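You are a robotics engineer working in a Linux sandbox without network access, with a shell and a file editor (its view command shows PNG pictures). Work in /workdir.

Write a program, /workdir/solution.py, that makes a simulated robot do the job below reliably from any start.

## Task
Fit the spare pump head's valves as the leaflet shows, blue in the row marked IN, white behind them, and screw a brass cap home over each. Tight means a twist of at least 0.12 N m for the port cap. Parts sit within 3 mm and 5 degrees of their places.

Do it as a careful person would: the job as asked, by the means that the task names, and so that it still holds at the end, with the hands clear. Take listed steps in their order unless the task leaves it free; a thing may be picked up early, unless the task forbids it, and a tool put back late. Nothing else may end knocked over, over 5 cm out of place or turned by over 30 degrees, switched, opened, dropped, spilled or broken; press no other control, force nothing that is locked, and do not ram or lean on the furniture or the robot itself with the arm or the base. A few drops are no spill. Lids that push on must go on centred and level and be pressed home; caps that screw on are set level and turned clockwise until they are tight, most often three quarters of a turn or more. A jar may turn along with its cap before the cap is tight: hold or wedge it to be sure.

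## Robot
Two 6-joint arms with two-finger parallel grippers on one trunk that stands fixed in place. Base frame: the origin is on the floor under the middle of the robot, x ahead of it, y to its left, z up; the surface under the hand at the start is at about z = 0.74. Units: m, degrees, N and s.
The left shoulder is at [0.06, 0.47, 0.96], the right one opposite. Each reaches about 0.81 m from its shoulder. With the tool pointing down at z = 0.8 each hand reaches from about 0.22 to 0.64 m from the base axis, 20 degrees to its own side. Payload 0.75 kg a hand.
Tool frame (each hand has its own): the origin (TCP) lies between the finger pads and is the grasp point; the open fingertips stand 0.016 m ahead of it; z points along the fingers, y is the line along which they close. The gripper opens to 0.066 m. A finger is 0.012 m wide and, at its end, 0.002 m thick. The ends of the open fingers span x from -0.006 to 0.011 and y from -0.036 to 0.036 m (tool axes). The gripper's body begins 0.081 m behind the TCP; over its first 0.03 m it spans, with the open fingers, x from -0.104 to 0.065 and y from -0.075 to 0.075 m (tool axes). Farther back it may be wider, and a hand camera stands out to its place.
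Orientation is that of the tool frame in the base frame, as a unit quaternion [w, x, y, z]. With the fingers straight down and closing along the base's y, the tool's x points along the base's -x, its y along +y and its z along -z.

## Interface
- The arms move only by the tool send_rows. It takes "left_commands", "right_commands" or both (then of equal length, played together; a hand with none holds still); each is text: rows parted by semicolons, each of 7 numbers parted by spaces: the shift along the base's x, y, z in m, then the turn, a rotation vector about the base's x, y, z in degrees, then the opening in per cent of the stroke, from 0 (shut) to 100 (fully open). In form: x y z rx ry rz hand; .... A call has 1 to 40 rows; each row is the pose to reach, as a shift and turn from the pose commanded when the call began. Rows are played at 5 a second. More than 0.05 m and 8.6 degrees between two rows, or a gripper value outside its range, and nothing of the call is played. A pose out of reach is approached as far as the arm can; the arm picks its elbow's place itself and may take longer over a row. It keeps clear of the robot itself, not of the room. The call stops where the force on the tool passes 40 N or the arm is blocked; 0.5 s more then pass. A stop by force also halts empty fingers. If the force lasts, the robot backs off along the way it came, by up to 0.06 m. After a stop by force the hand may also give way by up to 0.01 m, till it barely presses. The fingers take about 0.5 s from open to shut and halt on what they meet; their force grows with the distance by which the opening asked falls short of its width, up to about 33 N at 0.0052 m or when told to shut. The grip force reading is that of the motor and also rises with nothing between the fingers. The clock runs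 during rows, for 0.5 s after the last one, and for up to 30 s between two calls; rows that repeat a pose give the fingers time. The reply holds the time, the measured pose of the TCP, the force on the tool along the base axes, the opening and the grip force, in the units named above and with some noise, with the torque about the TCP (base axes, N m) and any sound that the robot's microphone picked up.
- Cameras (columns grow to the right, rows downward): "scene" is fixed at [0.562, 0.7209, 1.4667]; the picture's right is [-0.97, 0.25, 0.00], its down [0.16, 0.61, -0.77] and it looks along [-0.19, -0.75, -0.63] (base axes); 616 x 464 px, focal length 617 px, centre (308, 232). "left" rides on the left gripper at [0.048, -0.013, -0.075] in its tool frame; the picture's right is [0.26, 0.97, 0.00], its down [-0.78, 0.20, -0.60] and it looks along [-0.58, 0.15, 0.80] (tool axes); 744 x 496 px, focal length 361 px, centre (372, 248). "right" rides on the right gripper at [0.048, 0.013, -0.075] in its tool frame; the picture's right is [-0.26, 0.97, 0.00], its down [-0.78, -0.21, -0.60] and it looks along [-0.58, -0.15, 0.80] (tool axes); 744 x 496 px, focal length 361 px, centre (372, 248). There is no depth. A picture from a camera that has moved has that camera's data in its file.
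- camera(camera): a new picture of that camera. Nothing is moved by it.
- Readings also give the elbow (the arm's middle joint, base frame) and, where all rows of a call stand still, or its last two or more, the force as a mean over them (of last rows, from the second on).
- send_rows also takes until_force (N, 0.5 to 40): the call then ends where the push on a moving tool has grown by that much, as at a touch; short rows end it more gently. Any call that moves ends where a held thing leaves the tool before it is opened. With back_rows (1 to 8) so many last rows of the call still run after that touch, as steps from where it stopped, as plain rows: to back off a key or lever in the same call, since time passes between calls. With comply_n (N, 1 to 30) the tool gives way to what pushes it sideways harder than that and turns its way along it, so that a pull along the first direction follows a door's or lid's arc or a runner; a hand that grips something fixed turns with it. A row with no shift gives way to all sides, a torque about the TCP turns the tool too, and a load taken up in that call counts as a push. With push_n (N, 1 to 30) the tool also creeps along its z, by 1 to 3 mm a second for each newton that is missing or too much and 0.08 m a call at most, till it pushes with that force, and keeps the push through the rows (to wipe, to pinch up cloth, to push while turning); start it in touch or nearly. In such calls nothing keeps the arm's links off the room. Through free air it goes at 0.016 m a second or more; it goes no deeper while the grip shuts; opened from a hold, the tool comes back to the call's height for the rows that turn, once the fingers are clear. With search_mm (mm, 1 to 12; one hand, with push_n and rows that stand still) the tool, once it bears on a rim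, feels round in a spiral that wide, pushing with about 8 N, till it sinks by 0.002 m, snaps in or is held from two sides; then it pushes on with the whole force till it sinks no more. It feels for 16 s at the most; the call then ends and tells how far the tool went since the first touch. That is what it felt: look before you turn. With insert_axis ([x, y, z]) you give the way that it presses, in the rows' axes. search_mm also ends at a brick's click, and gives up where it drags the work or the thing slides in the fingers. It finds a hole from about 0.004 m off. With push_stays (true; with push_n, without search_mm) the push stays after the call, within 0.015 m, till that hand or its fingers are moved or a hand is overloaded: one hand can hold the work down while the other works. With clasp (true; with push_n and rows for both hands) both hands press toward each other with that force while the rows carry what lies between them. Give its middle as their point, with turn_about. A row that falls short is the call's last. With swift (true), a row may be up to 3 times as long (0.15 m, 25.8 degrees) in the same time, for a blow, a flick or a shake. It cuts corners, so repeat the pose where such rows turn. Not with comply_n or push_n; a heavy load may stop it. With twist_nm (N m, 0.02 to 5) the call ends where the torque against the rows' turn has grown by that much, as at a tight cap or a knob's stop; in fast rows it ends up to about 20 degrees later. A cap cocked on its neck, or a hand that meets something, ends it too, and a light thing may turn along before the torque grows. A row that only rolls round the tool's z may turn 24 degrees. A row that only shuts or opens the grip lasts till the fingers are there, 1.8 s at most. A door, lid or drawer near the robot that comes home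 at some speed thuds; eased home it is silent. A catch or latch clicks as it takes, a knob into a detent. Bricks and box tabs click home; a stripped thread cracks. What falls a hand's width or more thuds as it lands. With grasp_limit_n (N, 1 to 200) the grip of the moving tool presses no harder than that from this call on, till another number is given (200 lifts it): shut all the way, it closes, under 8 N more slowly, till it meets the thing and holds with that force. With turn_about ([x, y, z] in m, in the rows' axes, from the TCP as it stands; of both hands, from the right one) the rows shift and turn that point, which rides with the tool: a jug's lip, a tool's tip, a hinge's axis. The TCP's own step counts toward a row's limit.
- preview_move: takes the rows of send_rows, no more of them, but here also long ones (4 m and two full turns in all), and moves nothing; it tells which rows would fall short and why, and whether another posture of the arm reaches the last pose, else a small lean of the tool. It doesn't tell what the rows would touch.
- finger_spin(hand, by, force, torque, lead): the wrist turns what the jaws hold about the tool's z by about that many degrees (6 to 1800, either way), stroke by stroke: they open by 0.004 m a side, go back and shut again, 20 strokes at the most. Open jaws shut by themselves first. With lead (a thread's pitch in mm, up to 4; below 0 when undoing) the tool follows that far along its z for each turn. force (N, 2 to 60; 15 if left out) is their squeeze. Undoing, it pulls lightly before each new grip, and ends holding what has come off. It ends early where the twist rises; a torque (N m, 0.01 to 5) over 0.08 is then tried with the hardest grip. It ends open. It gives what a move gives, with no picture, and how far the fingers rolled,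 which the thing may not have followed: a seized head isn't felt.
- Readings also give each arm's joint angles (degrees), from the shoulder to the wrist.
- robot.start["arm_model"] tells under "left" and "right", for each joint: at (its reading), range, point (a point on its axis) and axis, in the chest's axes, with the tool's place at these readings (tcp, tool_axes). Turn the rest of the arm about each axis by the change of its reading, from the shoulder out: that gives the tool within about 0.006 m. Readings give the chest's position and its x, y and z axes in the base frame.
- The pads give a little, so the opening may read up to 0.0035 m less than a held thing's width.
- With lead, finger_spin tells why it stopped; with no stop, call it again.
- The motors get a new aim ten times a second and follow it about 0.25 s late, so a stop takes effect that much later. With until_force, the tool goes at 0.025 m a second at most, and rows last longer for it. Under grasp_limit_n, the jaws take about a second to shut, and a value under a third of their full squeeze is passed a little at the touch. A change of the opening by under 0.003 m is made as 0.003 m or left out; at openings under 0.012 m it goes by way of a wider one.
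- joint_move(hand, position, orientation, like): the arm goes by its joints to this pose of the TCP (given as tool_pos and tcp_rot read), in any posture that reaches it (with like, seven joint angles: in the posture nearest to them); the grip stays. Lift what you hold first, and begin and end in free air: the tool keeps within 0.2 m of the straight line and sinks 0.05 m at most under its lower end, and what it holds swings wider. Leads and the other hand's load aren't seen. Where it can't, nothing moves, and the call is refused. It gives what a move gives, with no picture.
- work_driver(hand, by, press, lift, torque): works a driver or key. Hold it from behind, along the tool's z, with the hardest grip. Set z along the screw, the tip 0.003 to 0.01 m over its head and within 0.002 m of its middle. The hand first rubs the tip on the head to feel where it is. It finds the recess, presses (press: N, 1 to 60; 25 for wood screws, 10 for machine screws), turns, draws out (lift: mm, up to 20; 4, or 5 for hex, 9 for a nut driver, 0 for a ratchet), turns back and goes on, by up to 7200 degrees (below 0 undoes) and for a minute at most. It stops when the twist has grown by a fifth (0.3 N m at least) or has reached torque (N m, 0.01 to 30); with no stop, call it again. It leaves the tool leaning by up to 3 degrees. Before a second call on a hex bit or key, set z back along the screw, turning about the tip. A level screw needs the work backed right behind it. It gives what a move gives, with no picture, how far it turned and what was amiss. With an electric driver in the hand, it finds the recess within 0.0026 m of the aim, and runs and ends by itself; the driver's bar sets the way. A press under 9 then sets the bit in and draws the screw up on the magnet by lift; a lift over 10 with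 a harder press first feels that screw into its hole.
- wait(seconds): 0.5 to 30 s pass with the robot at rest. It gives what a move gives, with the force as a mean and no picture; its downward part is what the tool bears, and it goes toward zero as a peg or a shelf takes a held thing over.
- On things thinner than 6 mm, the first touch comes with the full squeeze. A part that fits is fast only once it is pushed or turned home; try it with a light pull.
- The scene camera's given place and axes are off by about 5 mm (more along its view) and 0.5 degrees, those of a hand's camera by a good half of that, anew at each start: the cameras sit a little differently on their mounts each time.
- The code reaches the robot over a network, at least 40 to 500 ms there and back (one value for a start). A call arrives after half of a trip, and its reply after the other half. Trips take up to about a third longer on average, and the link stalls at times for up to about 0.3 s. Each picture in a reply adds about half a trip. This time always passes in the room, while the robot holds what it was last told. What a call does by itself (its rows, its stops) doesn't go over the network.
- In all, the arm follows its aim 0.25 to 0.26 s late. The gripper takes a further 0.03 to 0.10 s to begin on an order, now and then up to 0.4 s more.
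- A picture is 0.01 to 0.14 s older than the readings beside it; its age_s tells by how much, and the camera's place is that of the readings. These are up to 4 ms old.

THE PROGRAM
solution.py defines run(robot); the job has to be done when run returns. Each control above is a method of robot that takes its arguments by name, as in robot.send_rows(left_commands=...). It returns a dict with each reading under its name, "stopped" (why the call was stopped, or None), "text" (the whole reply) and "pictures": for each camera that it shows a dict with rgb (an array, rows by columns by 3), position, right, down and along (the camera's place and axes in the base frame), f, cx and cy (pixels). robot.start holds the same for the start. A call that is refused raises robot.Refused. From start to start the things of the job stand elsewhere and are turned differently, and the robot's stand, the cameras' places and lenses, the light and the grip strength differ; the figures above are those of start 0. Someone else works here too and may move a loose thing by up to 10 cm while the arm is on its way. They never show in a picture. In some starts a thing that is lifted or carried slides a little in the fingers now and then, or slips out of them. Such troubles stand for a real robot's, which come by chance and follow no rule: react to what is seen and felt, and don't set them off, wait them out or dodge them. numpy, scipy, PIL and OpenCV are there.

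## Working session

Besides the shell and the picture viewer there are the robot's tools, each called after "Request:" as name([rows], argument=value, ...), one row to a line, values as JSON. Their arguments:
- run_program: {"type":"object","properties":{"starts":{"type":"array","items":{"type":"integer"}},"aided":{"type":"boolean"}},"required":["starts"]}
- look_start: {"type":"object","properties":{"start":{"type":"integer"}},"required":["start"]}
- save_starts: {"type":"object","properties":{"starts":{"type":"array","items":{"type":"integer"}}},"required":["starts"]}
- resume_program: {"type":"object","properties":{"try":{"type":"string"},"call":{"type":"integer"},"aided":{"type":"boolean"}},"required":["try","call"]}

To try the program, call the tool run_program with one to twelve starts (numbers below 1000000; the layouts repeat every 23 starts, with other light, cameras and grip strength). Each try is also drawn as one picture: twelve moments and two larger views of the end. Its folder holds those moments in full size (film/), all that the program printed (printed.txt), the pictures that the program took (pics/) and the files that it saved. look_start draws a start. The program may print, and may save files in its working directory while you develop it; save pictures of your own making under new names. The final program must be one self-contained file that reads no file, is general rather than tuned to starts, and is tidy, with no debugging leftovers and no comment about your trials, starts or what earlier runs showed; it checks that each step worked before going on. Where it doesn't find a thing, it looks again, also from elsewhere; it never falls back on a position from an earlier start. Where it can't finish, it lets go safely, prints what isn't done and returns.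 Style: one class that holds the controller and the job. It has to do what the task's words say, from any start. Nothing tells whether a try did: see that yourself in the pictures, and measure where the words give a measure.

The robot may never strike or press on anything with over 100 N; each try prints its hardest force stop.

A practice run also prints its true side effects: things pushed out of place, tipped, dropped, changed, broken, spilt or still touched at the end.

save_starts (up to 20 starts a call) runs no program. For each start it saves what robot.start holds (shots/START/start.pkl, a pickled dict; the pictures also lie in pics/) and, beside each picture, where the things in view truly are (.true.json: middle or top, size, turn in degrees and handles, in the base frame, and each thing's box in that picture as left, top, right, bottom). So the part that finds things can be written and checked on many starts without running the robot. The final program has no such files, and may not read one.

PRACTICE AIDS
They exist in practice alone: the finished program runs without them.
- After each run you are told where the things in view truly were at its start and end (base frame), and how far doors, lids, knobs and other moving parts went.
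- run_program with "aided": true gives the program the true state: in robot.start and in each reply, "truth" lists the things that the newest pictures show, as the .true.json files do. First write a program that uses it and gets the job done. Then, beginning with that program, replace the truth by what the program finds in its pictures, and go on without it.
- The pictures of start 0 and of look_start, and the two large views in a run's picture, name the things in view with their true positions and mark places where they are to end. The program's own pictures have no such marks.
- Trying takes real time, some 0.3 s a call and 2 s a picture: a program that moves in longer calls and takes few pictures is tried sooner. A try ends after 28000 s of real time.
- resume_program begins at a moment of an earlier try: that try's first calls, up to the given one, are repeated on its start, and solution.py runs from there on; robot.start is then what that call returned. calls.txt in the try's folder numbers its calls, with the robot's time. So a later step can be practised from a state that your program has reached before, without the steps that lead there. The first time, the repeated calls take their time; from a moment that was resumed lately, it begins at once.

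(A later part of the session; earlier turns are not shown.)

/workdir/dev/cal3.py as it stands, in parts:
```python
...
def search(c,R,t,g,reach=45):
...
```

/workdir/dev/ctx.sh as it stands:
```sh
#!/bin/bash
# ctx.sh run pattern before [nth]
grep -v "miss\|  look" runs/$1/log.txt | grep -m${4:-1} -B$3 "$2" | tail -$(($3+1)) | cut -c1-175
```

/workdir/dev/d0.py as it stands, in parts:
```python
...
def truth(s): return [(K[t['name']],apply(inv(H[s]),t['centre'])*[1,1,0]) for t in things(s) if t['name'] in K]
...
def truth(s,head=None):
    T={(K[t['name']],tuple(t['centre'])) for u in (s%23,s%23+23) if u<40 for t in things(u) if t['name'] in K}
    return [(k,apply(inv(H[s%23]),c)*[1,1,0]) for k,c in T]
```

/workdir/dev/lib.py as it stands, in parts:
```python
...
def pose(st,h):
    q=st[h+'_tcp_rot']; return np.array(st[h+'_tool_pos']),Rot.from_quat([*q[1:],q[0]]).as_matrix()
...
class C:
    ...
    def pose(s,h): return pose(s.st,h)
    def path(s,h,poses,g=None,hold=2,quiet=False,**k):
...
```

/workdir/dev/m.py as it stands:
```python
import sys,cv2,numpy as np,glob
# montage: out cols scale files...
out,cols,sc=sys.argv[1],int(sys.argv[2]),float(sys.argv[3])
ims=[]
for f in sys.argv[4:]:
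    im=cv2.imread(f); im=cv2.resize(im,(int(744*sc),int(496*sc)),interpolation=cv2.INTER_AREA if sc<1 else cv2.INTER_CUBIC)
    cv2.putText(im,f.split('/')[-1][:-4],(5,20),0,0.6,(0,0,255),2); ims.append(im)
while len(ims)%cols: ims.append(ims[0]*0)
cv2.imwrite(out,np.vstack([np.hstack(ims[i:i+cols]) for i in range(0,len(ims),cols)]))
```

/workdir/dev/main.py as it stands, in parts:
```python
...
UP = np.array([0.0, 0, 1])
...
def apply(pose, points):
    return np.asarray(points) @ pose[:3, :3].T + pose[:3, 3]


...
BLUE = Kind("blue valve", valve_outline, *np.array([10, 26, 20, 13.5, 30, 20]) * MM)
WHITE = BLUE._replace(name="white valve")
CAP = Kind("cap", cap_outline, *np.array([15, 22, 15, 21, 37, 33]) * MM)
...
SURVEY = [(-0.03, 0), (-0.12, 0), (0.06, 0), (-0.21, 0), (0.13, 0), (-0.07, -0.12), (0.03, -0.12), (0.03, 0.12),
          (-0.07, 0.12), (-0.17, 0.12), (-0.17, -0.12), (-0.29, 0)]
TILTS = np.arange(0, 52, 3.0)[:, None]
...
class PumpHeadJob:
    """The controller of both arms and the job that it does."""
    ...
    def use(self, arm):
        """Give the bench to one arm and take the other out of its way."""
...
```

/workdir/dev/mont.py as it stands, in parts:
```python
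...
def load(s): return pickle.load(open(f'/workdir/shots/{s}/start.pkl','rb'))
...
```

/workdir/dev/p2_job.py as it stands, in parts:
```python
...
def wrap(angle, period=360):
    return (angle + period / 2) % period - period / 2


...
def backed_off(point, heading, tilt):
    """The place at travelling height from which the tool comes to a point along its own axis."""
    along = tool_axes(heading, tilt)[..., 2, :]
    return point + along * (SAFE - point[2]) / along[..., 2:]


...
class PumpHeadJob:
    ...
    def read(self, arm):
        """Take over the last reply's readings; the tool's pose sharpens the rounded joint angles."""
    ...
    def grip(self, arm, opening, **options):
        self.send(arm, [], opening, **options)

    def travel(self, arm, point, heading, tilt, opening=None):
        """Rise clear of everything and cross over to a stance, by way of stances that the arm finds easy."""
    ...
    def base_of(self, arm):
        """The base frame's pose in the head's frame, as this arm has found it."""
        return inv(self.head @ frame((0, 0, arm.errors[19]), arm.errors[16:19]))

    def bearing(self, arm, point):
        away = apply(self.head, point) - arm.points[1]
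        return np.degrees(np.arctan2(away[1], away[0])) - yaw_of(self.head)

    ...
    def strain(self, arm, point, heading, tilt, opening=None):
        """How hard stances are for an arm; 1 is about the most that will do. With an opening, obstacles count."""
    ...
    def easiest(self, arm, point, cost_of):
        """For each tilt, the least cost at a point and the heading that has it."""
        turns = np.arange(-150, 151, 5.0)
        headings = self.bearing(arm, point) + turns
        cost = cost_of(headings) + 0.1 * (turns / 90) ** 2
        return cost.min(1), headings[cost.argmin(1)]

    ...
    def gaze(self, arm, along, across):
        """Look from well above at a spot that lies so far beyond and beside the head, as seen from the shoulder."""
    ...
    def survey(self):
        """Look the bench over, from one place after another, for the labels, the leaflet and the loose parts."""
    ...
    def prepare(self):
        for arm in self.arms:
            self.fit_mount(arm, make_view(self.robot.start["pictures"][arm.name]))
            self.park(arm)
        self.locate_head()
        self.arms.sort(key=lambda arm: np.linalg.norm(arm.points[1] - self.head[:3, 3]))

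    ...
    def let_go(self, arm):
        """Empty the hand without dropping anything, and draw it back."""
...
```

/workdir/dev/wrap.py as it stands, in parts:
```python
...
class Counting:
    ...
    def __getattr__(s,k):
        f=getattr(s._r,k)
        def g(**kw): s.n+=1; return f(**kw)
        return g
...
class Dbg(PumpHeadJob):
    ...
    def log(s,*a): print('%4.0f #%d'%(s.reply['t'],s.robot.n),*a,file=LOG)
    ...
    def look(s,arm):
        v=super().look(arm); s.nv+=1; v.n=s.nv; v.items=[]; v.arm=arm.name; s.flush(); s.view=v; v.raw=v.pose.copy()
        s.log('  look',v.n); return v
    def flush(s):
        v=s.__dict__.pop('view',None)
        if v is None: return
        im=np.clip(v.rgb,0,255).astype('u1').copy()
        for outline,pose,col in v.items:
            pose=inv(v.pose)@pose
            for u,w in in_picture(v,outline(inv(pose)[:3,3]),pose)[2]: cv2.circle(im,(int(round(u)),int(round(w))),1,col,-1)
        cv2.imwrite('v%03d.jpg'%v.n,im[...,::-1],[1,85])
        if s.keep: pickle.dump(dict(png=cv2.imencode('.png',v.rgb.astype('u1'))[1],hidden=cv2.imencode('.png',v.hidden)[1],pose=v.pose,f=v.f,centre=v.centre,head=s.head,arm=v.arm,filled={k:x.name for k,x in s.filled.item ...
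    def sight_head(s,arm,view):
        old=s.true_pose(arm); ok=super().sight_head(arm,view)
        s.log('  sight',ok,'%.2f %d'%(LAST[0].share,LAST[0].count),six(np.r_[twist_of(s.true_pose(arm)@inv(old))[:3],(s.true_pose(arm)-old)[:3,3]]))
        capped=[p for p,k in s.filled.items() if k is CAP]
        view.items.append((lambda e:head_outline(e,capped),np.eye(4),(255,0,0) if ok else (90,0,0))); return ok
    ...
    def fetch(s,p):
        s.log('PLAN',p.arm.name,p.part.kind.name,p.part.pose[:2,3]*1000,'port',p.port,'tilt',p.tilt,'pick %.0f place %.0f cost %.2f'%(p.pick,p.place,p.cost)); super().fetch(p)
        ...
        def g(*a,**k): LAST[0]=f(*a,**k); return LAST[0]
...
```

```bash
cd /workdir; for s in 6 14; do echo == $s; dev/ctx.sh 019_start$s "SETBACK.*left the tool" 13; done; grep -A3 "SETBACK.*left the tool" runs/019_start{6,14}/log.txt | grep look; python3 - <<'E'
import re,glob
for f in sorted(glob.glob('runs/019_start*/log.txt')):
    L=open(f).read().split('\n'); out=[]
    for a,b in zip(L,L[1:]):
        m=re.search(r'#(\d+) +fit (\w+) \w+ (\S+) \d+ \[\S+ \S+ (\S+)\]',a); n=re.search(r'#(\d+) +fit (\w+) \w+ (\S+) \d+ \[\S+ \S+ (\S+)\].*moved (.*)',b)
        if m and n and m[1]==n[1] and float(m[4])>25 and float(n[4])>25 and m[2]=='valve' and float(n[3])>float(m[3])+0.04: out.append('#%s %s>%s %s'%(m[1],m[3],n[3],n[5]))
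    print(f[13:-8],*out,sep='\n    ')
E
```

```text
== 6
 236 #149   fit cap_o True 0.81 148 [-116.4 -138.2 -1.2] yaw 35.3 lean 0.1 moved [0.0 0.1 -1.7 -0.2 -0.2 -0.9]
 236 #149   fit valve False 0.08 96 [-147.2 -298.6 0.4] yaw -0.0 lean 0.0 moved [-0.0 -0.0 -0.0 -1.7 -6.6 0.4]
 236 #149   fit cap_o False 0.33 162 [-358.0 -69.9 1.5] yaw 0.8 lean 0.1 moved [0.0 -0.1 0.8 -11.5 -10.4 1.5]
 239 #150    l  4 tip [-115.3 -139.6 16.9] h154.3 t30.2 w37.0 F [-5.5 4.0 3.8] Tz 0.15
 239 #151   sight False 0.00 0 [0.0 0.0 0.0 0.0 0.0 0.0]
 239 #151   fit cap_o True 0.83 151 [-116.2 -138.7 -0.3] yaw 34.8 lean 0.1 moved [0.0 -0.1 -0.5 -0.1 -0.6 0.9]
 241 #152    l  1 tip [-115.0 -138.1 15.2] h153.9 t30.0 w37.0 F [-4.0 3.8 2.7] Tz 0.1
 242 #153    l  1 tip [-116.5 -139.9 14.3] h154.2 t30.0 w37.0 F [-5.2 4.8 3.3] Tz -0.08
 243 #154    l  1 tip [-116.1 -138.5 14.6] h154.0 t30.1 w37.0 F [-1.4 2.3 2.3] Tz 0.08
 244 #155    l  0 tip [-115.3 -138.6 14.1] h153.7 t29.9 w21.0 F [-3.5 5.6 3.6] Tz -0.06
 244 #156   sight False 0.00 0 [0.0 0.0 0.0 0.0 0.0 0.0]
 244 #156   fit cap_o True 0.80 99 [-115.7 -138.5 -0.4] yaw 154.1 lean 0.1 moved [-0.0 0.1 0.3 -0.3 -0.4 -0.1]
 248 #157    l  12 tip [-24.3 -49.8 85.3] h127.9 t30.0 w0.0 F [-0.9 1.4 0.4] Tz -0.11 STOP stopped in row 8 (left hand): the held thing left the tool; the commanded pose is no
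 248 #157 SETBACK the left arm was stopped: stopped in row 8 (left hand): the held thing left the tool; the commanded pose is now the measured one
== 14
 382 #261    l  7 tip [-55.4 -192.1 86.3] h50.0 t18.2 w37.0 F [7.6 -5.2 -3.3] Tz -0.08
 382 #262   sight True 0.54 171 [-0.2 0.1 -0.0 -0.2 -1.0 0.0]
 382 #262   fit cap_o True 0.73 133 [-40.4 -177.2 -1.2] yaw -9.1 lean 0.1 moved [0.1 0.1 0.7 1.0 -2.1 -0.6]
 382 #262   fit valve False 0.42 68 [-229.2 128.4 1.4] yaw 0.0 lean 0.1 moved [-0.1 0.0 0.0 0.3 9.4 1.4]
 382 #262   fit valve False 0.31 155 [125.2 127.8 1.4] yaw 0.0 lean 0.1 moved [-0.1 -0.1 -0.0 0.7 8.8 1.4]
 385 #263    l  4 tip [-40.0 -177.8 17.4] h49.7 t18.1 w37.0 F [-5.7 3.9 2.8] Tz -0.08
 385 #264   sight True 0.51 147 [-0.0 -0.0 0.0 -0.2 -0.0 -0.2]
 385 #264   fit cap_o True 0.71 135 [-40.5 -177.2 -1.0] yaw -8.7 lean 0.2 moved [-0.1 0.1 0.4 -0.1 0.0 0.1]
 386 #265    l  1 tip [-39.6 -176.6 13.5] h50.2 t17.9 w37.0 F [-6.6 4.2 3.0] Tz -0.04
 388 #266    l  0 tip [-38.8 -175.6 13.3] h50.1 t18.2 w21.2 F [-4.8 3.2 3.1] Tz -0.08
 388 #267   sight True 0.51 131 [0.0 -0.0 -0.0 0.0 0.0 0.2]
 388 #267   fit cap_o True 0.68 96 [-40.3 -177.2 -0.7] yaw 51.2 lean 0.1 moved [0.0 0.1 1.3 0.1 -0.1 0.3]
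 390 #268    l  13 tip [-28.6 -157.4 84.8] h57.2 t18.5 w0.0 F [-0.2 0.0 -0.7] Tz 0.05 STOP stopped in row 5 (left hand): the held thing left the tool; the commanded pose is no
 390 #268 SETBACK the left arm was stopped: stopped in row 5 (left hand): the held thing left the tool; the commanded pose is now the measured one
runs/019_start6/log.txt- 248 #158   look 51
runs/019_start14/log.txt- 390 #269   look 90
t10
    #26 0.51>0.56 [-0.1 -4.3 -0.0 -0.3 -0.2 1.2]
    #41 0.54>0.59 [1.1 -0.1 -0.0 -0.0 0.3 0.1]
t11
t12
t13
    #25 0.61>0.66 [0.7 -2.8 -0.0 -1.2 -0.4 1.2]
t14
    #20 0.57>0.63 [1.3 -2.1 -0.0 -1.1 0.1 0.8]
    #74 0.53>0.61 [-0.3 -2.7 -0.0 0.4 0.0 0.7]
    #77 0.57>0.68 [-0.0 2.6 -0.0 -1.0 -0.0 0.0]
    #111 0.57>0.64 [0.4 -2.7 -0.0 -0.2 0.2 0.3]
    #126 0.55>0.60 [-0.9 -1.6 0.0 0.6 -0.2 -0.2]
t19
    #76 0.46>0.52 [-0.4 -2.3 0.0 -0.2 0.1 0.6]
    #109 0.63>0.69 [1.0 -1.8 -0.0 0.1 0.1 0.3]
    #120 0.61>0.67 [0.2 1.8 -0.0 -1.0 0.0 0.3]
    #126 0.66>0.75 [-0.5 -2.2 -0.0 0.8 -0.2 0.1]
    #129 0.44>0.55 [-0.0 -2.2 -0.0 1.9 0.1 -0.7]
t4
    #38 0.57>0.62 [-1.6 0.2 -0.0 0.2 -0.1 -0.5]
t5
    #72 0.46>0.54 [-0.2 -3.0 -0.0 -1.0 0.1 1.6]
    #118 0.49>0.58 [-0.0 -2.0 0.0 0.5 -0.1 -0.1]
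    #140 0.40>0.62 [-0.4 5.7 0.0 -2.6 -0.2 0.7]
    #143 0.49>0.63 [-0.7 3.7 -0.0 -1.2 -0.2 -0.0]
    #146 0.38>0.56 [0.3 5.7 -0.0 -2.8 -0.1 0.9]
    #149 0.38>0.53 [0.3 5.8 -0.0 -2.5 0.1 0.5]
    #152 0.35>0.57 [-0.6 7.1 -0.0 -0.5 0.0 -0.2]
    #155 0.52>0.64 [0.1 4.5 0.0 -0.7 0.3 -0.1]
t6
    #29 0.52>0.68 [-0.2 3.7 0.0 -1.8 -0.1 0.3]
t7
    #71 0.55>0.63 [-1.3 -1.8 0.0 0.2 -0.1 0.1]
t8
t9
```

```bash
cd /workdir; cat > dev/pair.py <<'E'
import sys,pickle,cv2,numpy as np
# pair.py scale x y w h run:n ...   raw above, overlay below
sc=float(sys.argv[1]); x,y,w,h=map(int,sys.argv[2:6]); ims=[]
for a in sys.argv[6:]:
    r,n=a.split(':'); n=int(n)
    im=cv2.imdecode(pickle.load(open(f'runs/{r}/v{n:03d}.pkl','rb'))['png'],1)[...,::-1]; o=cv2.imread(f'runs/{r}/v{n:03d}.jpg')
    ims.append(np.vstack([cv2.resize(i[y:y+h,x:x+w],None,fx=sc,fy=sc,interpolation=cv2.INTER_CUBIC) for i in (im,o)]))
cv2.imwrite('view/a.png',np.hstack(ims))
E
grep -B14 "moved \[0.3 4.6 -0.6 -1.2 -0.0 -3.6" runs/019_start7/log.txt | grep -v miss | cut -c1-150;  grep -B14 "moved \[-0.5 3.1 -0.5 -0.9 -0.2 -3.4" runs/019_start6/log.txt | grep look
```

```text
 266 #191    l  1 tip [153.0 -149.0 14.2] h18.3 t15.0 w37.0 F [-3.5 6.0 2.9] Tz 0.03
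 267 #192    l  1 tip [153.8 -148.8 13.5] h18.4 t14.9 w37.0 F [-2.4 4.5 -0.9] Tz -0.02
 268 #193    l  0 tip [154.6 -148.3 14.2] h18.3 t15.0 w21.0 F [-3.2 5.9 0.2] Tz 0.06
 268 #194   look 63
 268 #194   sight False 0.00 0 [0.0 0.0 0.0 0.0 0.0 0.0]
 268 #194   fit cap_o True 0.67 84 [154.9 -147.9 0.2] yaw 19.0 lean 0.2 moved [-0.0 0.2 0.6 0.6 0.7 0.9]
 272 #195    l  18 tip [48.9 -27.7 67.4] h111.6 t14.7 w21.0 F [-2.9 2.9 1.7] Tz 0.03
 272 #196   look 64
 272 #196   sight True 0.49 190 [0.1 0.0 0.1 0.0 0.6 -0.3]
 272 #196   fit cap_o False 0.45 86 [49.2 -27.1 52.6] yaw 112.3 lean 0.2 moved [0.0 -0.2 0.0 -0.4 -0.5 -0.5]
 272 #196   fit cap_o True 0.61 100 [49.0 -28.0 49.5] yaw 111.7 lean 4.8 moved [0.3 4.6 -0.6 -1.2 -0.0 -3.6]
 338 #210   look 69
 342 #212   look 70
```

```bash
cd /workdir; python3 dev/pair.py 1.5 250 110 260 260 019_start7:63 019_start7:64 019_start6:69 019_start6:70
```

```text
(no output)
```

View /workdir/view/a.png

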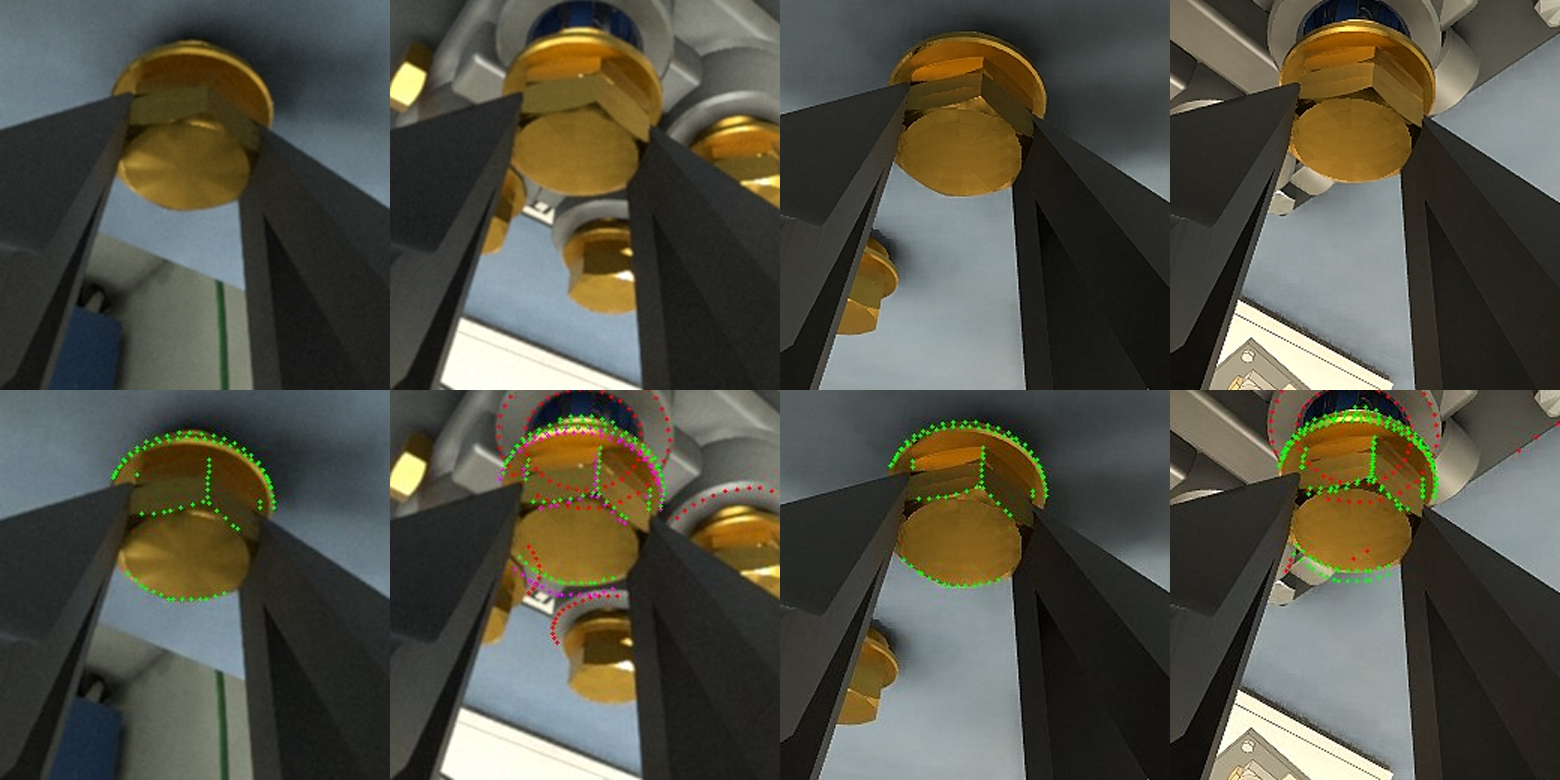

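```bash
cd /workdir; grep -v "miss" runs/019_start6/log.txt | grep -A400 "SETBACK.*left the tool" | grep -B3 -A8 "PLAN.*cap \[-\?[0-9.]* -\?[0-9.]*\] port 2" | head -30 | cut -c1-150; ls runs/019_start6/ck_* runs/019_start14/ck_*| tr '\n' ' '; python3 - <<'E'
import json,glob
print(glob.glob('runs/019_start6/pics/*')[-4:])
E
```

```text
 381 #241   sight True 0.73 155 [-0.0 0.1 -0.0 -0.2 -0.3 0.0]
 381 #241   fit visib True 0.80 142 [-0.0 -25.2 37.4] yaw 145.8 lean 0.2 moved [0.0 -0.2 0.3 -0.1 0.2 -0.4]
 381 #241 CHECKPOINT cap[2]
 381 #241 PLAN left cap [-60.5 -160.2] port 2 tilt 15.0 pick 123 place 81 cost 0.08
 385 #242    l  8 tip [-49.1 -174.9 82.4] h122.8 t15.2 w37.0 F [5.9 -6.8 -2.6] Tz 0.03
 385 #243   look 77
 385 #243   sight False 0.93 26 [0.0 0.0 0.0 0.0 0.0 0.0]
 385 #243   fit cap_o False 0.38 138 [-56.3 -166.2 -0.8] yaw 2.0 lean 0.1 moved [0.1 0.1 -3.0 3.7 -6.4 -0.4]
 385 #243 SETBACK a cap is no longer where it was
 385 #244   look 78
 388 #245    l  0 tip [-49.7 -176.2 83.6] h122.9 t15.3 w37.0 F [6.1 -5.8 -2.7] Tz 0.04
 389 #246    l  1 tip [-49.6 -175.8 84.9] h122.8 t15.4 w37.0 F [4.6 -4.5 -5.1] Tz -0.05
--
 404 #254   fit cap_o True 0.66 156 [-54.8 71.1 -0.4] yaw 0.8 lean 0.1 moved [0.1 0.0 0.8 2.2 -7.4 -0.4]
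 404 #254   fit cap_o True 0.67 156 [-2.5 71.0 -0.0] yaw -3.0 lean 0.1 moved [0.1 0.0 -3.0 0.5 -7.5 -0.0]
 404 #254 CHECKPOINT cap[2]
 404 #254 PLAN left cap [53.4 69.8] port 2 tilt 33.0 pick 96 place 126 cost 1.71
 410 #255    l  11 tip [58.3 22.7 87.8] h95.8 t32.6 w37.0 F [-6.2 9.7 1.3] Tz 0.03
 410 #256   look 83
 410 #256   sight True 0.68 102 [0.0 0.0 -0.0 0.1 0.7 0.1]
 410 #256   fit cap_o False 0.31 148 [41.7 59.1 -1.0] yaw 76.0 lean 0.1 moved [0.1 -0.0 40.5 -15.8 -1.8 -1.3]
 410 #256 SETBACK a cap is no longer where it was
 410 #257   look 84
 412 #258    l  0 tip [58.7 25.8 88.6] h95.9 t33.3 w37.0 F [-2.0 3.2 1.7] Tz 0.04
 413 #259    l  1 tip [59.4 25.5 87.7] h95.8 t33.4 w37.0 F [7.9 -11.6 -3.8] Tz 0.03
runs/019_start14/ck_11.pkl runs/019_start14/ck_115.pkl runs/019_start14/ck_131.pkl runs/019_start14/ck_145.pkl runs/019_start14/ck_158.pkl runs/019_start14/ck_175.pkl runs/019_start14/ck_194.pkl runs/019_start14/ck_208.pkl runs/019_start14/ck_229.pkl runs/019_start14/ck_235.pkl runs/019_start14/ck_25.pkl runs/019_start14/ck_254.pkl runs/019_start14/ck_260.pkl runs/019_start14/ck_271.pkl runs/019_start14/ck_40.pkl runs/019_start14/ck_54.pkl runs/019_start14/ck_81.pkl runs/019_start14/ck_89.pkl runs/019_start14/ck_95.pkl runs/019_start6/ck_100.pkl runs/019_start6/ck_11.pkl runs/019_start6/ck_115.pkl runs/019_start6/ck_129.pkl runs/019_start6/ck_147.pkl runs/019_start6/ck_160.pkl runs/019_start6/ck_168.pkl runs/019_start6/ck_173.pkl runs/019_start6/ck_181.pkl runs/019_start6/ck_200.pkl runs/019_start6/ck_221.pkl runs/019_start6/ck_241.pkl runs/019_start6/ck_246.pkl runs/019_start6/ck_254.pkl runs/019_start6/ck_259.pkl runs/019_start6/ck_33.pkl runs/019_start6/ck_47.pkl runs/019_start6/ck_62.pkl runs/019_start6/ck_79.pkl ['runs/019_start6/pics/259_left.png', 'runs/019_start6/pics/000_right.json',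 'runs/019_start6/pics/267_left.json', 'runs/019_start6/pics/061_left.png']
```

```bash
cd /workdir; python3 dev/m.py view/a.png 2 1.0 runs/019_start6/v077.jpg runs/019_start6/v082.jpg runs/019_start6/v052.jpg runs/019_start14/v090.jpg
```

```text
(no output)
```

View /workdir/view/a.png

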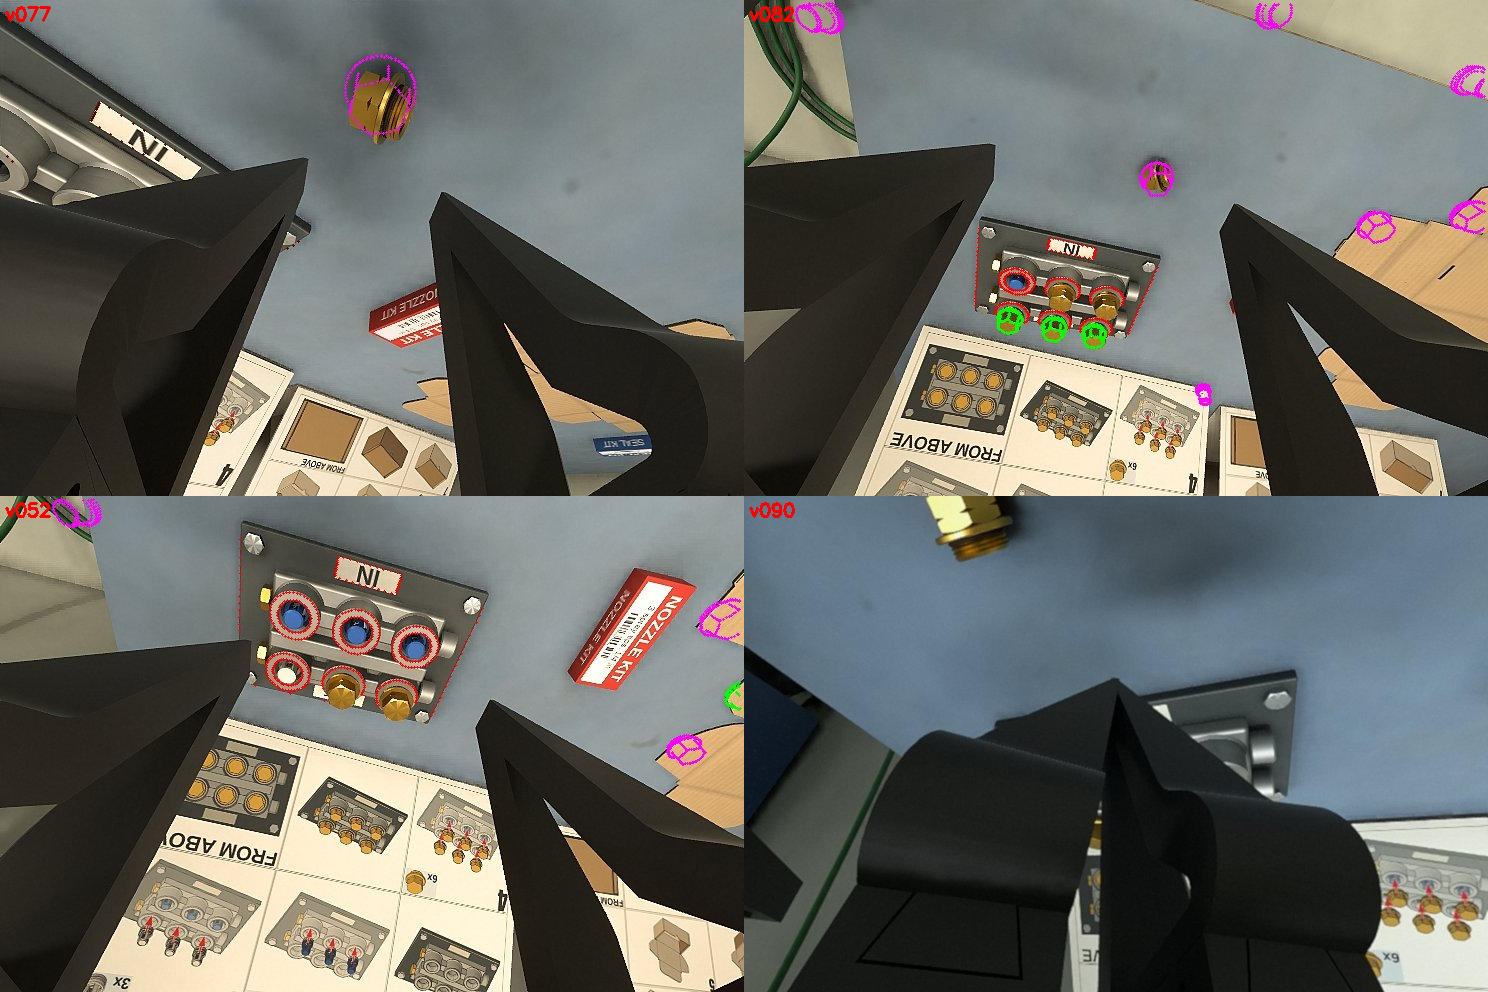

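```bash
cd /workdir; python3 - <<'E'
import sys; sys.path.insert(0,'dev')
import pickle,numpy as np
from main import *
st=pickle.load(open('shots/13/start.pkl','rb'))
class R: start=st
j=PumpHeadJob(R); a=j.arms[0]
print(a.links,a.points[:3],st['arm_model']['left']['range'])
u,f=a.links; zs=a.points[1,2]-0.74
for tilt in range(35,76,5):
    t=np.radians(tilt); out=[]
    for tipz in (0.02,0.024):
        wz=tipz+0.2155*np.cos(t)+0.003*np.sin(t); e=np.radians(8.7)
        out.append(u*np.cos(e)+np.sqrt(f*f-(zs+u*np.sin(e)-wz)**2)+0.2155*np.sin(t)-0.003*np.cos(t))
    print(tilt,np.round(out,3),'fore slope %.0f'%np.degrees(np.arcsin((zs+u*np.sin(e)-wz)/f)),'cam h %.0f'%(20+96.5*np.cos(t)-67*np.sin(t)))
print(np.hypot(*(np.array([.729,.094])-a.points[1,:2])))
E
grep "PLAN\|SETBACK" runs/019_start13/log.txt | cut -c1-140;  grep "PLAN\|SETBACK" runs/019_start5/log.txt | cut -c1-140; dev/ctx.sh 019_start5 "SETBACK.*does not sit" 14
```

```text
[0.30585398 0.29993661] [[0.0601 0.4699 0.9118]
 [0.0601 0.4699 0.9598]
 [0.1472 0.4358 1.251 ]] [[-175.0, 175.0], [-104.0, 70.0], [0.0, 0.0], [2.0, 178.0], [-175.0, 175.0], [-105.0, 126.0], [-175.0, 175.0]]
35 [0.716 0.717] fore slope 12 cam h 61
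40 [0.728 0.729] fore slope 14 cam h 51
45 [0.738 0.739] fore slope 17 cam h 41
50 [0.746 0.748] fore slope 20 cam h 31
55 [0.752 0.754] fore slope 23 cam h 20
60 [0.755 0.757] fore slope 26 cam h 10
65 [0.755 0.757] fore slope 30 cam h 0
70 [0.751 0.754] fore slope 33 cam h -10
75 [0.744 0.747] fore slope 38 cam h -20
0.7672861395854873
  24 #11 PLAN left blue valve [-149.2 71.8] port 0 tilt 42.0 pick 106 place 63 cost 1.38
  54 #32 PLAN left blue valve [-179.8 31.0] port 2 tilt 33.0 pick 104 place 109 cost 0.32
  58 #34 SETBACK a blue valve is no longer where it was
  76 #43 PLAN left blue valve [-207.2 107.6] port 2 tilt 42.0 pick 105 place 119 cost 84.26
  81 #45 SETBACK a pose is out of reach
  99 #54 PLAN left blue valve [-209.3 109.4] port 2 tilt 42.0 pick 105 place 119 cost 87.66
 104 #56 SETBACK a pose is out of reach
 121 #65 PLAN left blue valve [-207.3 107.6] port 2 tilt 42.0 pick 105 place 119 cost 84.34
 126 #67 SETBACK a pose is out of reach
  21 #11 PLAN left blue valve [-153.0 45.2] port 0 tilt 33.0 pick 102 place 69 cost 0.27
  39 #26 PLAN left blue valve [-129.3 -40.7] port 1 tilt 18.0 pick 102 place 90 cost 0.04
  58 #42 PLAN left blue valve [-158.0 -120.6] port 2 tilt 18.0 pick 107 place 95 cost 0.02
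  76 #56 PLAN right white valve [145.5 82.1] port 5 tilt 18.0 pick 165 place 201 cost 0.41
 104 #76 SETBACK the white valve does not sit in its pocket
 155 #104 PLAN left white valve [155.7 13.3] port 3 tilt 30.0 pick 76 place 124 cost 0.16
 179 #123 PLAN left white valve [145.4 -52.7] port 5 tilt 27.0 pick 96 place 60 cost 0.15
 220 #161 SETBACK the white valve does not go into its pocket
 233 #168 SETBACK the left arm was stopped: out of reach
 235 #172 SETBACK the left arm was stopped: out of reach
 239 #176 SETBACK the left arm was stopped: out of reach
  95 #68   sight True 0.64 267 [-0.1 0.1 0.1 0.8 0.5 1.1]
  95 #68   fit valve False 0.49 106 [53.6 24.8 49.2] yaw -158.6 lean 0.5 moved [-0.0 -0.1 -0.0 -0.1 -0.0 -0.1]
  95 #68   fit valve False 0.50 107 [54.2 24.9 49.5] yaw -158.6 lean 1.2 moved [0.3 0.7 0.0 -0.7 0.1 0.2]
  97 #69    r  1 tip [48.8 24.9 65.3] h-159.1 t17.9 w13.7 F [-9.3 -8.5 2.1] Tz 0.08
  99 #70    r  5 tip [43.6 23.8 58.5] h-159.1 t19.3 w13.7 F [-9.0 -9.8 13.5] Tz -0.06
 100 #71    r  1 tip [47.7 24.6 48.9] h-159.3 t17.8 w13.7 F [2.0 4.3 3.8] Tz -0.04
 100 #72   sight True 0.66 230 [-0.0 -0.0 -0.0 0.1 0.1 0.3]
 100 #72   fit valve False 0.46 107 [47.4 24.6 29.0] yaw -159.0 lean 0.2 moved [-0.0 -0.1 0.0 -0.6 0.0 0.2]
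 100 #72   fit valve True 0.54 105 [47.8 24.7 30.3] yaw -159.0 lean 3.1 moved [-0.2 -3.0 -0.0 -1.0 0.1 1.6]
 101 #73    r  2 tip [46.8 24.3 44.2] h-159.3 t14.8 w13.7 F [-11.8 -12.1 3.0] Tz -0.01
 102 #74    r  0 tip [47.8 24.1 42.4] h-159.3 t14.4 w18.4 F [-8.4 -8.0 2.0] Tz -0.02
 104 #75    r  3 tip [58.7 29.0 83.2] h-159.1 t17.6 w18.4 F [11.0 11.6 -2.2] Tz 0.01
 104 #76   sight True 0.63 311 [-0.0 -0.0 0.0 0.4 0.0 -0.6]
 104 #76   fit visib True 0.57 87 [47.9 25.1 26.3] yaw 0.0 lean 1.9 moved [0.6 1.8 0.0 -0.1 0.1 6.3]
 104 #76 SETBACK the white valve does not sit in its pocket
```

```bash
cd /workdir
python3 - <<'E'
p='/workdir/dev/wrap.py'; s=open(p).read()
s=s.replace("def g(**kw): s.n+=1; return f(**kw)","def g(**kw): s.n+=1; s.last=f(**kw); return s.last")
s=s.replace("v.raw=v.pose.copy()","v.raw=v.pose.copy(); v.truth=s.robot.last.get('truth'); v.base=s.base_of(arm)")
s=s.replace("head=s.head,arm=v.arm,","head=s.head,arm=v.arm,truth=v.truth,base=v.base,")
open(p,'w').write(s)
E
cat > solution.py <<'E'
import sys; sys.path.insert(0,'/workdir/dev')
from wrap import *
def run(robot):
    j=Dbg(Counting(robot)); rng=np.random.default_rng(int(abs(robot.start['left_tool_pos'][0])*1e5))
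    j.prepare(); j.survey(); n=0
    for kind in (CAP,CAP,CAP,CAP,CAP,BLUE,BLUE,BLUE,WHITE,WHITE,WHITE):
        try:
            plan=j.plan(kind,[1])[0]; j.fetch(plan); arm=plan.arm; n+=1
            p=plan.part.pose[:3,3].copy()
            if n in (3,7): p=np.array([rng.uniform(-.07,.07),rng.uniform(-.06,.0),0])
            elif p[1]>-0.1 or 1: p*=1-0.02/np.linalg.norm(p)
            h=j.bearing(arm,p)+rng.choice([-1,1])*rng.uniform(30,70); far=np.linalg.norm(apply(j.head,p)[:2]-arm.points[1][:2])>0.56
            t=45 if far else rng.choice([-25,55,55])
            j.travel(arm,p+0.085*UP,h,t); j.grip(arm,0.04); arm.load=None
        except Setback as e:
            j.log('SETBACK',e); j.let_go(j.busy); j.parts=[q for q in j.parts if q is not plan.part]
    arm=j.arms[0]; j.use(arm); j.log('DATA',j.nv); T={}
    for spot in SURVEY[:7]:
        v=j.gaze(arm,*spot)
        for t in (v.truth['things'] if isinstance(v.truth,dict) else v.truth):
            if 'valve' in t['name'] or 'cap' in t['name']: T[tuple(t['centre'])]=t
    for c,t in T.items():
        p=apply(j.base_of(arm),c)
        if np.linalg.norm(np.array(c[:2])-arm.points[1][:2])>0.7 or c[2]<0.7: continue
        try:
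            cost,hs=j.easiest(arm,p,lambda h:j.strain(arm,backed_off(p,h,TILTS),h,TILTS)); k=(cost+0.2*((TILTS[:,0]-12)/15)**2).argmin()
            j.travel(arm,backed_off(p,hs[k],TILTS[k,0]),hs[k],TILTS[k,0],0.045); v=j.look(arm); j.sight_head(arm,v); j.log('HOVER',v.n,t)
        except Setback as e: j.log('SETBACK',e)
    j.flush(); print([(t['name'][:3],t['tilt'],round(t['centre'][2]*1000-740)) for t in T.values()])
E
```

```text
(no output)
```

Request:
run_program(starts=[4,8,9,18], aided=true)

```text
start 4: the program ran to its end; ended at 240 s after 159 calls; force stops 0; side effects: none; picture: runs/020_start4/film.png
truly, at the start (base frame, m): inlet valve middle [0.406, 0.248, 0.753], turned -151.0 degrees; inlet valve middle [0.517, 0.246, 0.753], turned -119.0 degrees; inlet valve middle [0.531, 0.194, 0.753], turned -89.0 degrees; outlet valve middle [0.3, 0.03, 0.753], turned -167.0 degrees; outlet valve middle [0.341, -0.007, 0.753], turned -111.0 degrees; outlet valve middle [0.369, -0.038, 0.753], turned -60.0 degrees; port cap middle [0.47, 0.288, 0.751], turned -140.0 degrees; port cap middle [0.342, 0.227, 0.751], turned -50.0 degrees; port cap middle [0.412, 0.173, 0.751], turned -147.0 degrees; port cap middle [0.328, 0.155, 0.751], turned -164.0 degrees; port cap middle [0.3, 0.101, 0.751], turned -135.0 degrees; port cap middle [0.236, 0.044, 0.751], turned -122.0 degrees; leaflet middle [0.662, -0.043, 0.873], turned -136.0 degrees; brown mailer right front ear middle [0.594, 0.491, 0.741], turned to -0.0 degrees (shut 90.0, open 0.0); brown mailer right inner wall middle [0.595, 0.376, 0.741], turned to -0.0 degrees (shut 90.0, open 0.0); brown mailer right wall top middle [0.619, 0.4, 0.741], turned to -0.0 degrees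 (shut 90.0, open 0.0)
truly, at the end (base frame, m): inlet valve middle [0.46, 0.246, 0.749], turned -35.0 degrees; inlet valve middle [0.356, 0.131, 0.749], turned 126.0 degrees; inlet valve middle [0.531, 0.193, 0.753], turned -90.0 degrees; outlet valve middle [0.339, 0.02, 0.749], turned -99.0 degrees; outlet valve middle [0.343, -0.006, 0.753], turned -110.0 degrees; outlet valve middle [0.386, -0.051, 0.753], turned -92.0 degrees; port cap middle [0.417, 0.041, 0.788], turned 82.0 degrees; port cap middle [0.352, 0.217, 0.755], turned -142.0 degrees; port cap middle [0.408, 0.165, 0.754], turned -167.0 degrees; port cap middle [0.364, 0.17, 0.754], turned -147.0 degrees; port cap middle [0.3, 0.101, 0.751], turned -135.0 degrees; port cap middle [0.236, 0.044, 0.751], turned -122.0 degrees; tap lever middle [0.43, -0.453, 1.02], turned to -0.0 degrees (shut 0.0, open 90.0); nozzle kit box middle [0.576, 0.265, 0.75], turned -42.0 degrees; leaflet middle [0.662, -0.043, 0.873], turned -136.0 degrees
truly, parts that move: brown mailer right front ear turns from 90 (shut) to 0 (open) degrees: -0 at the start, -0 to -0 on the way, -0 at the end; brown mailer right inner wall turns from 90 (shut) to 0 (open) degrees: -0 at the start, -0 to -0 on the way, -0 at the end; brown mailer right wall top turns from 90 (shut) to 0 (open) degrees: -0 at the start, -0 to -0 on the way, -0 at the end; tap lever turns from 0 (shut) to 90 (open) degrees: -0 at the start, -0 to -0 on the way, -0 at the end
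[('inl', 100, 9), ('inl', 100, 9), ('inl', 0, 13), ('out', 100, 9), ('out', 0, 13), ('out', 0, 13), ('por', 64, 48), ('por', 57, 15), ('por', 108, 14), ('por', 108, 14), ('por', 0, 11), ('por', 0, 11)]

start 8: the program ran to its end; ended at 264 s after 162 calls; force stops 0; side effects: ph out0 on the floor; picture: runs/020_start8/film.png
truly, at the start (base frame, m): inlet valve middle [0.474, 0.268, 0.753], turned -150.0 degrees; inlet valve middle [0.579, 0.221, 0.753], turned -117.0 degrees; inlet valve middle [0.587, 0.152, 0.753], turned -110.0 degrees; outlet valve middle [0.309, 0.03, 0.753], turned 117.0 degrees; outlet valve middle [0.338, -0.009, 0.753], turned -122.0 degrees; outlet valve middle [0.385, -0.052, 0.753], turned -101.0 degrees; port cap middle [0.394, 0.319, 0.751], turned -134.0 degrees; port cap middle [0.297, 0.218, 0.751], turned -142.0 degrees; port cap middle [0.422, 0.232, 0.751], turned -147.0 degrees; port cap middle [0.325, 0.168, 0.751], turned 115.0 degrees; port cap middle [0.262, 0.118, 0.751], turned -138.0 degrees; port cap middle [0.232, 0.051, 0.751], turned -131.0 degrees; brown mailer right inner wall middle [0.559, 0.411, 0.741], turned to -0.0 degrees (shut 90.0, open 0.0); leaflet middle [0.631, -0.035, 0.873], turned -135.0 degrees; nozzle kit box middle [0.541, 0.301, 0.75], turned -42.0 degrees; brown mailer right wall top middle [0.583, 0.435, 0.741], turned to -0.0 degrees (shut 90.0, open 0.0)
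truly, at the end (base frame, m): inlet valve middle [0.484, 0.25, 0.753], turned -87.0 degrees; inlet valve middle [0.615, 0.243, 0.753], turned -55.0 degrees; inlet valve middle [0.406, 0.07, 0.793], turned 152.0 degrees; outlet valve middle [0.372, 0.002, 0.753], turned -69.0 degrees; outlet valve middle [0.437, -0.033, 0.749], turned 117.0 degrees; port cap middle [0.426, 0.07, 0.79], turned -98.0 degrees; port cap middle [0.32, 0.2, 0.751], turned -140.0 degrees; port cap middle [0.446, 0.327, 0.751], turned -72.0 degrees; port cap middle [0.307, 0.163, 0.751], turned 48.0 degrees; port cap middle [0.249, 0.135, 0.754], turned -129.0 degrees; port cap middle [0.232, 0.051, 0.751], turned -131.0 degrees; tap lever middle [0.394, -0.418, 1.02], turned to -0.0 degrees (shut 0.0, open 90.0); nozzle kit box middle [0.541, 0.301, 0.75], turned -42.0 degrees; leaflet middle [0.631, -0.035, 0.873], turned -135.0 degrees
truly, parts that move: brown mailer right inner wall turns from 90 (shut) to 0 (open) degrees: -0 at the start, -0 to -0 on the way, -0 at the end; brown mailer right wall top turns from 90 (shut) to 0 (open) degrees: -0 at the start, -0 to -0 on the way, -0 at the end; tap lever turns from 0 (shut) to 90 (open) degrees: -0 at the start, -0 to -0 on the way, -0 at the end; brown mailer right lid wing turns from 90 (shut) to 0 (open) degrees: 0 at the start, 0 to 0 on the way, 0 at the end
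[('inl', 0, 13), ('inl', 180, 13), ('inl', 45, 53), ('out', 100, -731), ('out', 0, 13), ('out', 100, 9), ('por', 76, 50), ('por', 0, 11), ('por', 180, 11), ('por', 180, 11), ('por', 108, 14), ('por', 0, 11), ('out', 100, -731)]

start 9: the program ran to its end; ended at 249 s after 153 calls; force stops 0; side effects: ph out1 on the floor; ph cap3 is still touched; picture: runs/020_start9/film.png
truly, at the start (base frame, m): inlet valve middle [0.382, 0.232, 0.753], turned 68.0 degrees; inlet valve middle [0.522, 0.305, 0.753], turned -88.0 degrees; inlet valve middle [0.631, 0.2, 0.753], turned -76.0 degrees; outlet valve middle [0.324, 0.043, 0.753], turned 0.0 degrees; outlet valve middle [0.353, -0.002, 0.753], turned -114.0 degrees; outlet valve middle [0.404, -0.027, 0.753], turned -65.0 degrees; port cap middle [0.381, 0.3, 0.751], turned -129.0 degrees; port cap middle [0.48, 0.328, 0.751], turned -143.0 degrees; port cap middle [0.415, 0.265, 0.751], turned -126.0 degrees; port cap middle [0.337, 0.203, 0.751], turned -158.0 degrees; port cap middle [0.281, 0.166, 0.751], turned -131.0 degrees; port cap middle [0.315, 0.122, 0.751], turned -108.0 degrees; leaflet middle [0.66, -0.013, 0.873], turned -140.0 degrees; nozzle kit box middle [0.576, 0.336, 0.75], turned -42.0 degrees; brown mailer right inner wall middle [0.595, 0.446, 0.741], turned to -0.0 degrees (shut 90.0, open 0.0); tap lever middle [0.429, -0.383, 1.02], turned to -0.0 degrees (shut 0.0, open 90.0)
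truly, at the end (base frame, m): inlet valve middle [0.396, 0.22, 0.749], turned -11.0 degrees; inlet valve middle [0.517, 0.289, 0.749], turned -53.0 degrees; inlet valve middle [0.632, 0.198, 0.753], turned -76.0 degrees; outlet valve middle [0.325, 0.036, 0.753], turned 7.0 degrees; outlet valve middle [0.396, 0.078, 0.009], turned -97.0 degrees; outlet valve middle [0.418, -0.009, 0.753], turned -20.0 degrees; port cap middle [0.381, 0.3, 0.751], turned -129.0 degrees; port cap middle [0.48, 0.294, 0.751], turned -104.0 degrees; port cap middle [0.416, 0.289, 0.751], turned -150.0 degrees; port cap middle [0.281, 0.166, 0.751], turned -131.0 degrees; port cap middle [0.308, 0.059, 0.751], turned 69.0 degrees; tap lever middle [0.429, -0.383, 1.02], turned to -0.0 degrees (shut 0.0, open 90.0); leaflet middle [0.66, -0.013, 0.873], turned -140.0 degrees; nozzle kit box middle [0.576, 0.336, 0.75], turned -42.0 degrees
truly, parts that move: brown mailer right inner wall turns from 90 (shut) to 0 (open) degrees: -0 at the start, -0 to -0 on the way, -0 at the end; tap lever turns from 0 (shut) to 90 (open) degrees: -0 at the start, -0 to -0 on the way, -0 at the end; brown mailer right wall top turns from 90 (shut) to 0 (open) degrees: -0 at the start, -0 to -0 on the way, -0 at the end; brown mailer right back ear turns from 90 (shut) to 0 (open) degrees: 0 at the start, 0 to 0 on the way, 0 at the end; brown mailer right lid wing turns from 90 (shut) to 0 (open) degrees: 0 at the start, 0 to 0 on the way, 0 at the end
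[('inl', 100, 9), ('inl', 100, 9), ('inl', 0, 13), ('out', 0, 13), ('out', 100, -731), ('out', 0, 13), ('por', 0, 11), ('por', 0, 11), ('por', 180, 11), ('por', 58, -586), ('por', 0, 11), ('por', 180, 11)]

start 18: the program ran to its end; ended at 257 s after 149 calls; force stops 0; side effects: none; picture: runs/020_start18/film.png
truly, at the start (base frame, m): inlet valve middle [0.512, -0.115, 0.753], turned -177.0 degrees; inlet valve middle [0.623, -0.206, 0.753], turned -176.0 degrees; inlet valve middle [0.647, -0.25, 0.753], turned 45.0 degrees; outlet valve middle [0.349, -0.132, 0.753], turned 143.0 degrees; outlet valve middle [0.37, -0.341, 0.753], turned 166.0 degrees; outlet valve middle [0.303, -0.301, 0.753], turned -94.0 degrees; port cap middle [0.532, -0.037, 0.751], turned 175.0 degrees; port cap middle [0.636, -0.11, 0.751], turned -24.0 degrees; port cap middle [0.466, -0.07, 0.751], turned 170.0 degrees; port cap middle [0.462, -0.127, 0.751], turned 173.0 degrees; port cap middle [0.401, -0.071, 0.751], turned -164.0 degrees; port cap middle [0.304, -0.101, 0.751], turned -89.0 degrees; leaflet middle [0.491, -0.476, 0.873], turned -178.0 degrees; nozzle kit box middle [0.695, -0.17, 0.75], turned -87.0 degrees
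truly, at the end (base frame, m): inlet valve middle [0.634, -0.177, 0.749], turned 60.0 degrees; inlet valve middle [0.701, -0.32, 0.749], turned -34.0 degrees; inlet valve middle [0.647, -0.25, 0.753], turned 45.0 degrees; outlet valve middle [0.37, -0.158, 0.749], turned -148.0 degrees; outlet valve middle [0.392, -0.332, 0.749], turned -104.0 degrees; outlet valve middle [0.329, -0.233, 0.749], turned -12.0 degrees; port cap middle [0.532, -0.037, 0.751], turned 175.0 degrees; port cap middle [0.636, -0.11, 0.751], turned -24.0 degrees; port cap middle [0.519, -0.215, 0.788], turned 63.0 degrees; port cap middle [0.416, -0.101, 0.751], turned 150.0 degrees; port cap middle [0.376, -0.011, 0.754], turned -95.0 degrees; port cap middle [0.319, -0.118, 0.755], turned -171.0 degrees; leaflet middle [0.491, -0.476, 0.873], turned -178.0 degrees; nozzle kit box middle [0.695, -0.17, 0.75], turned -87.0 degrees
truly, parts that move: brown mailer right inner wall turns from 90 (shut) to 0 (open) degrees: -0 at the start, -0 to -0 on the way, -0 at the end; brown mailer right wall top turns from 90 (shut) to 0 (open) degrees: -0 at the start, -0 to -0 on the way, -0 at the end; brown mailer right outer wall turns from 90 (shut) to 0 (open) degrees: -0 at the start, -0 to -0 on the way, -0 at the end; brown mailer right back ear turns from 90 (shut) to 0 (open) degrees: 0 at the start, 0 to 0 on the way, 0 at the end; brown mailer right lid wing turns from 90 (shut) to 0 (open) degrees: 0 at the start, 0 to 0 on the way, 0 at the end
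[('inl', 100, 9), ('inl', 100, 9), ('inl', 0, 13), ('out', 99, 9), ('out', 100, 9), ('out', 100, 9), ('por', 0, 11), ('por', 0, 11), ('por', 66, 48), ('por', 180, 11), ('por', 108, 14), ('por', 57, 15)]
```

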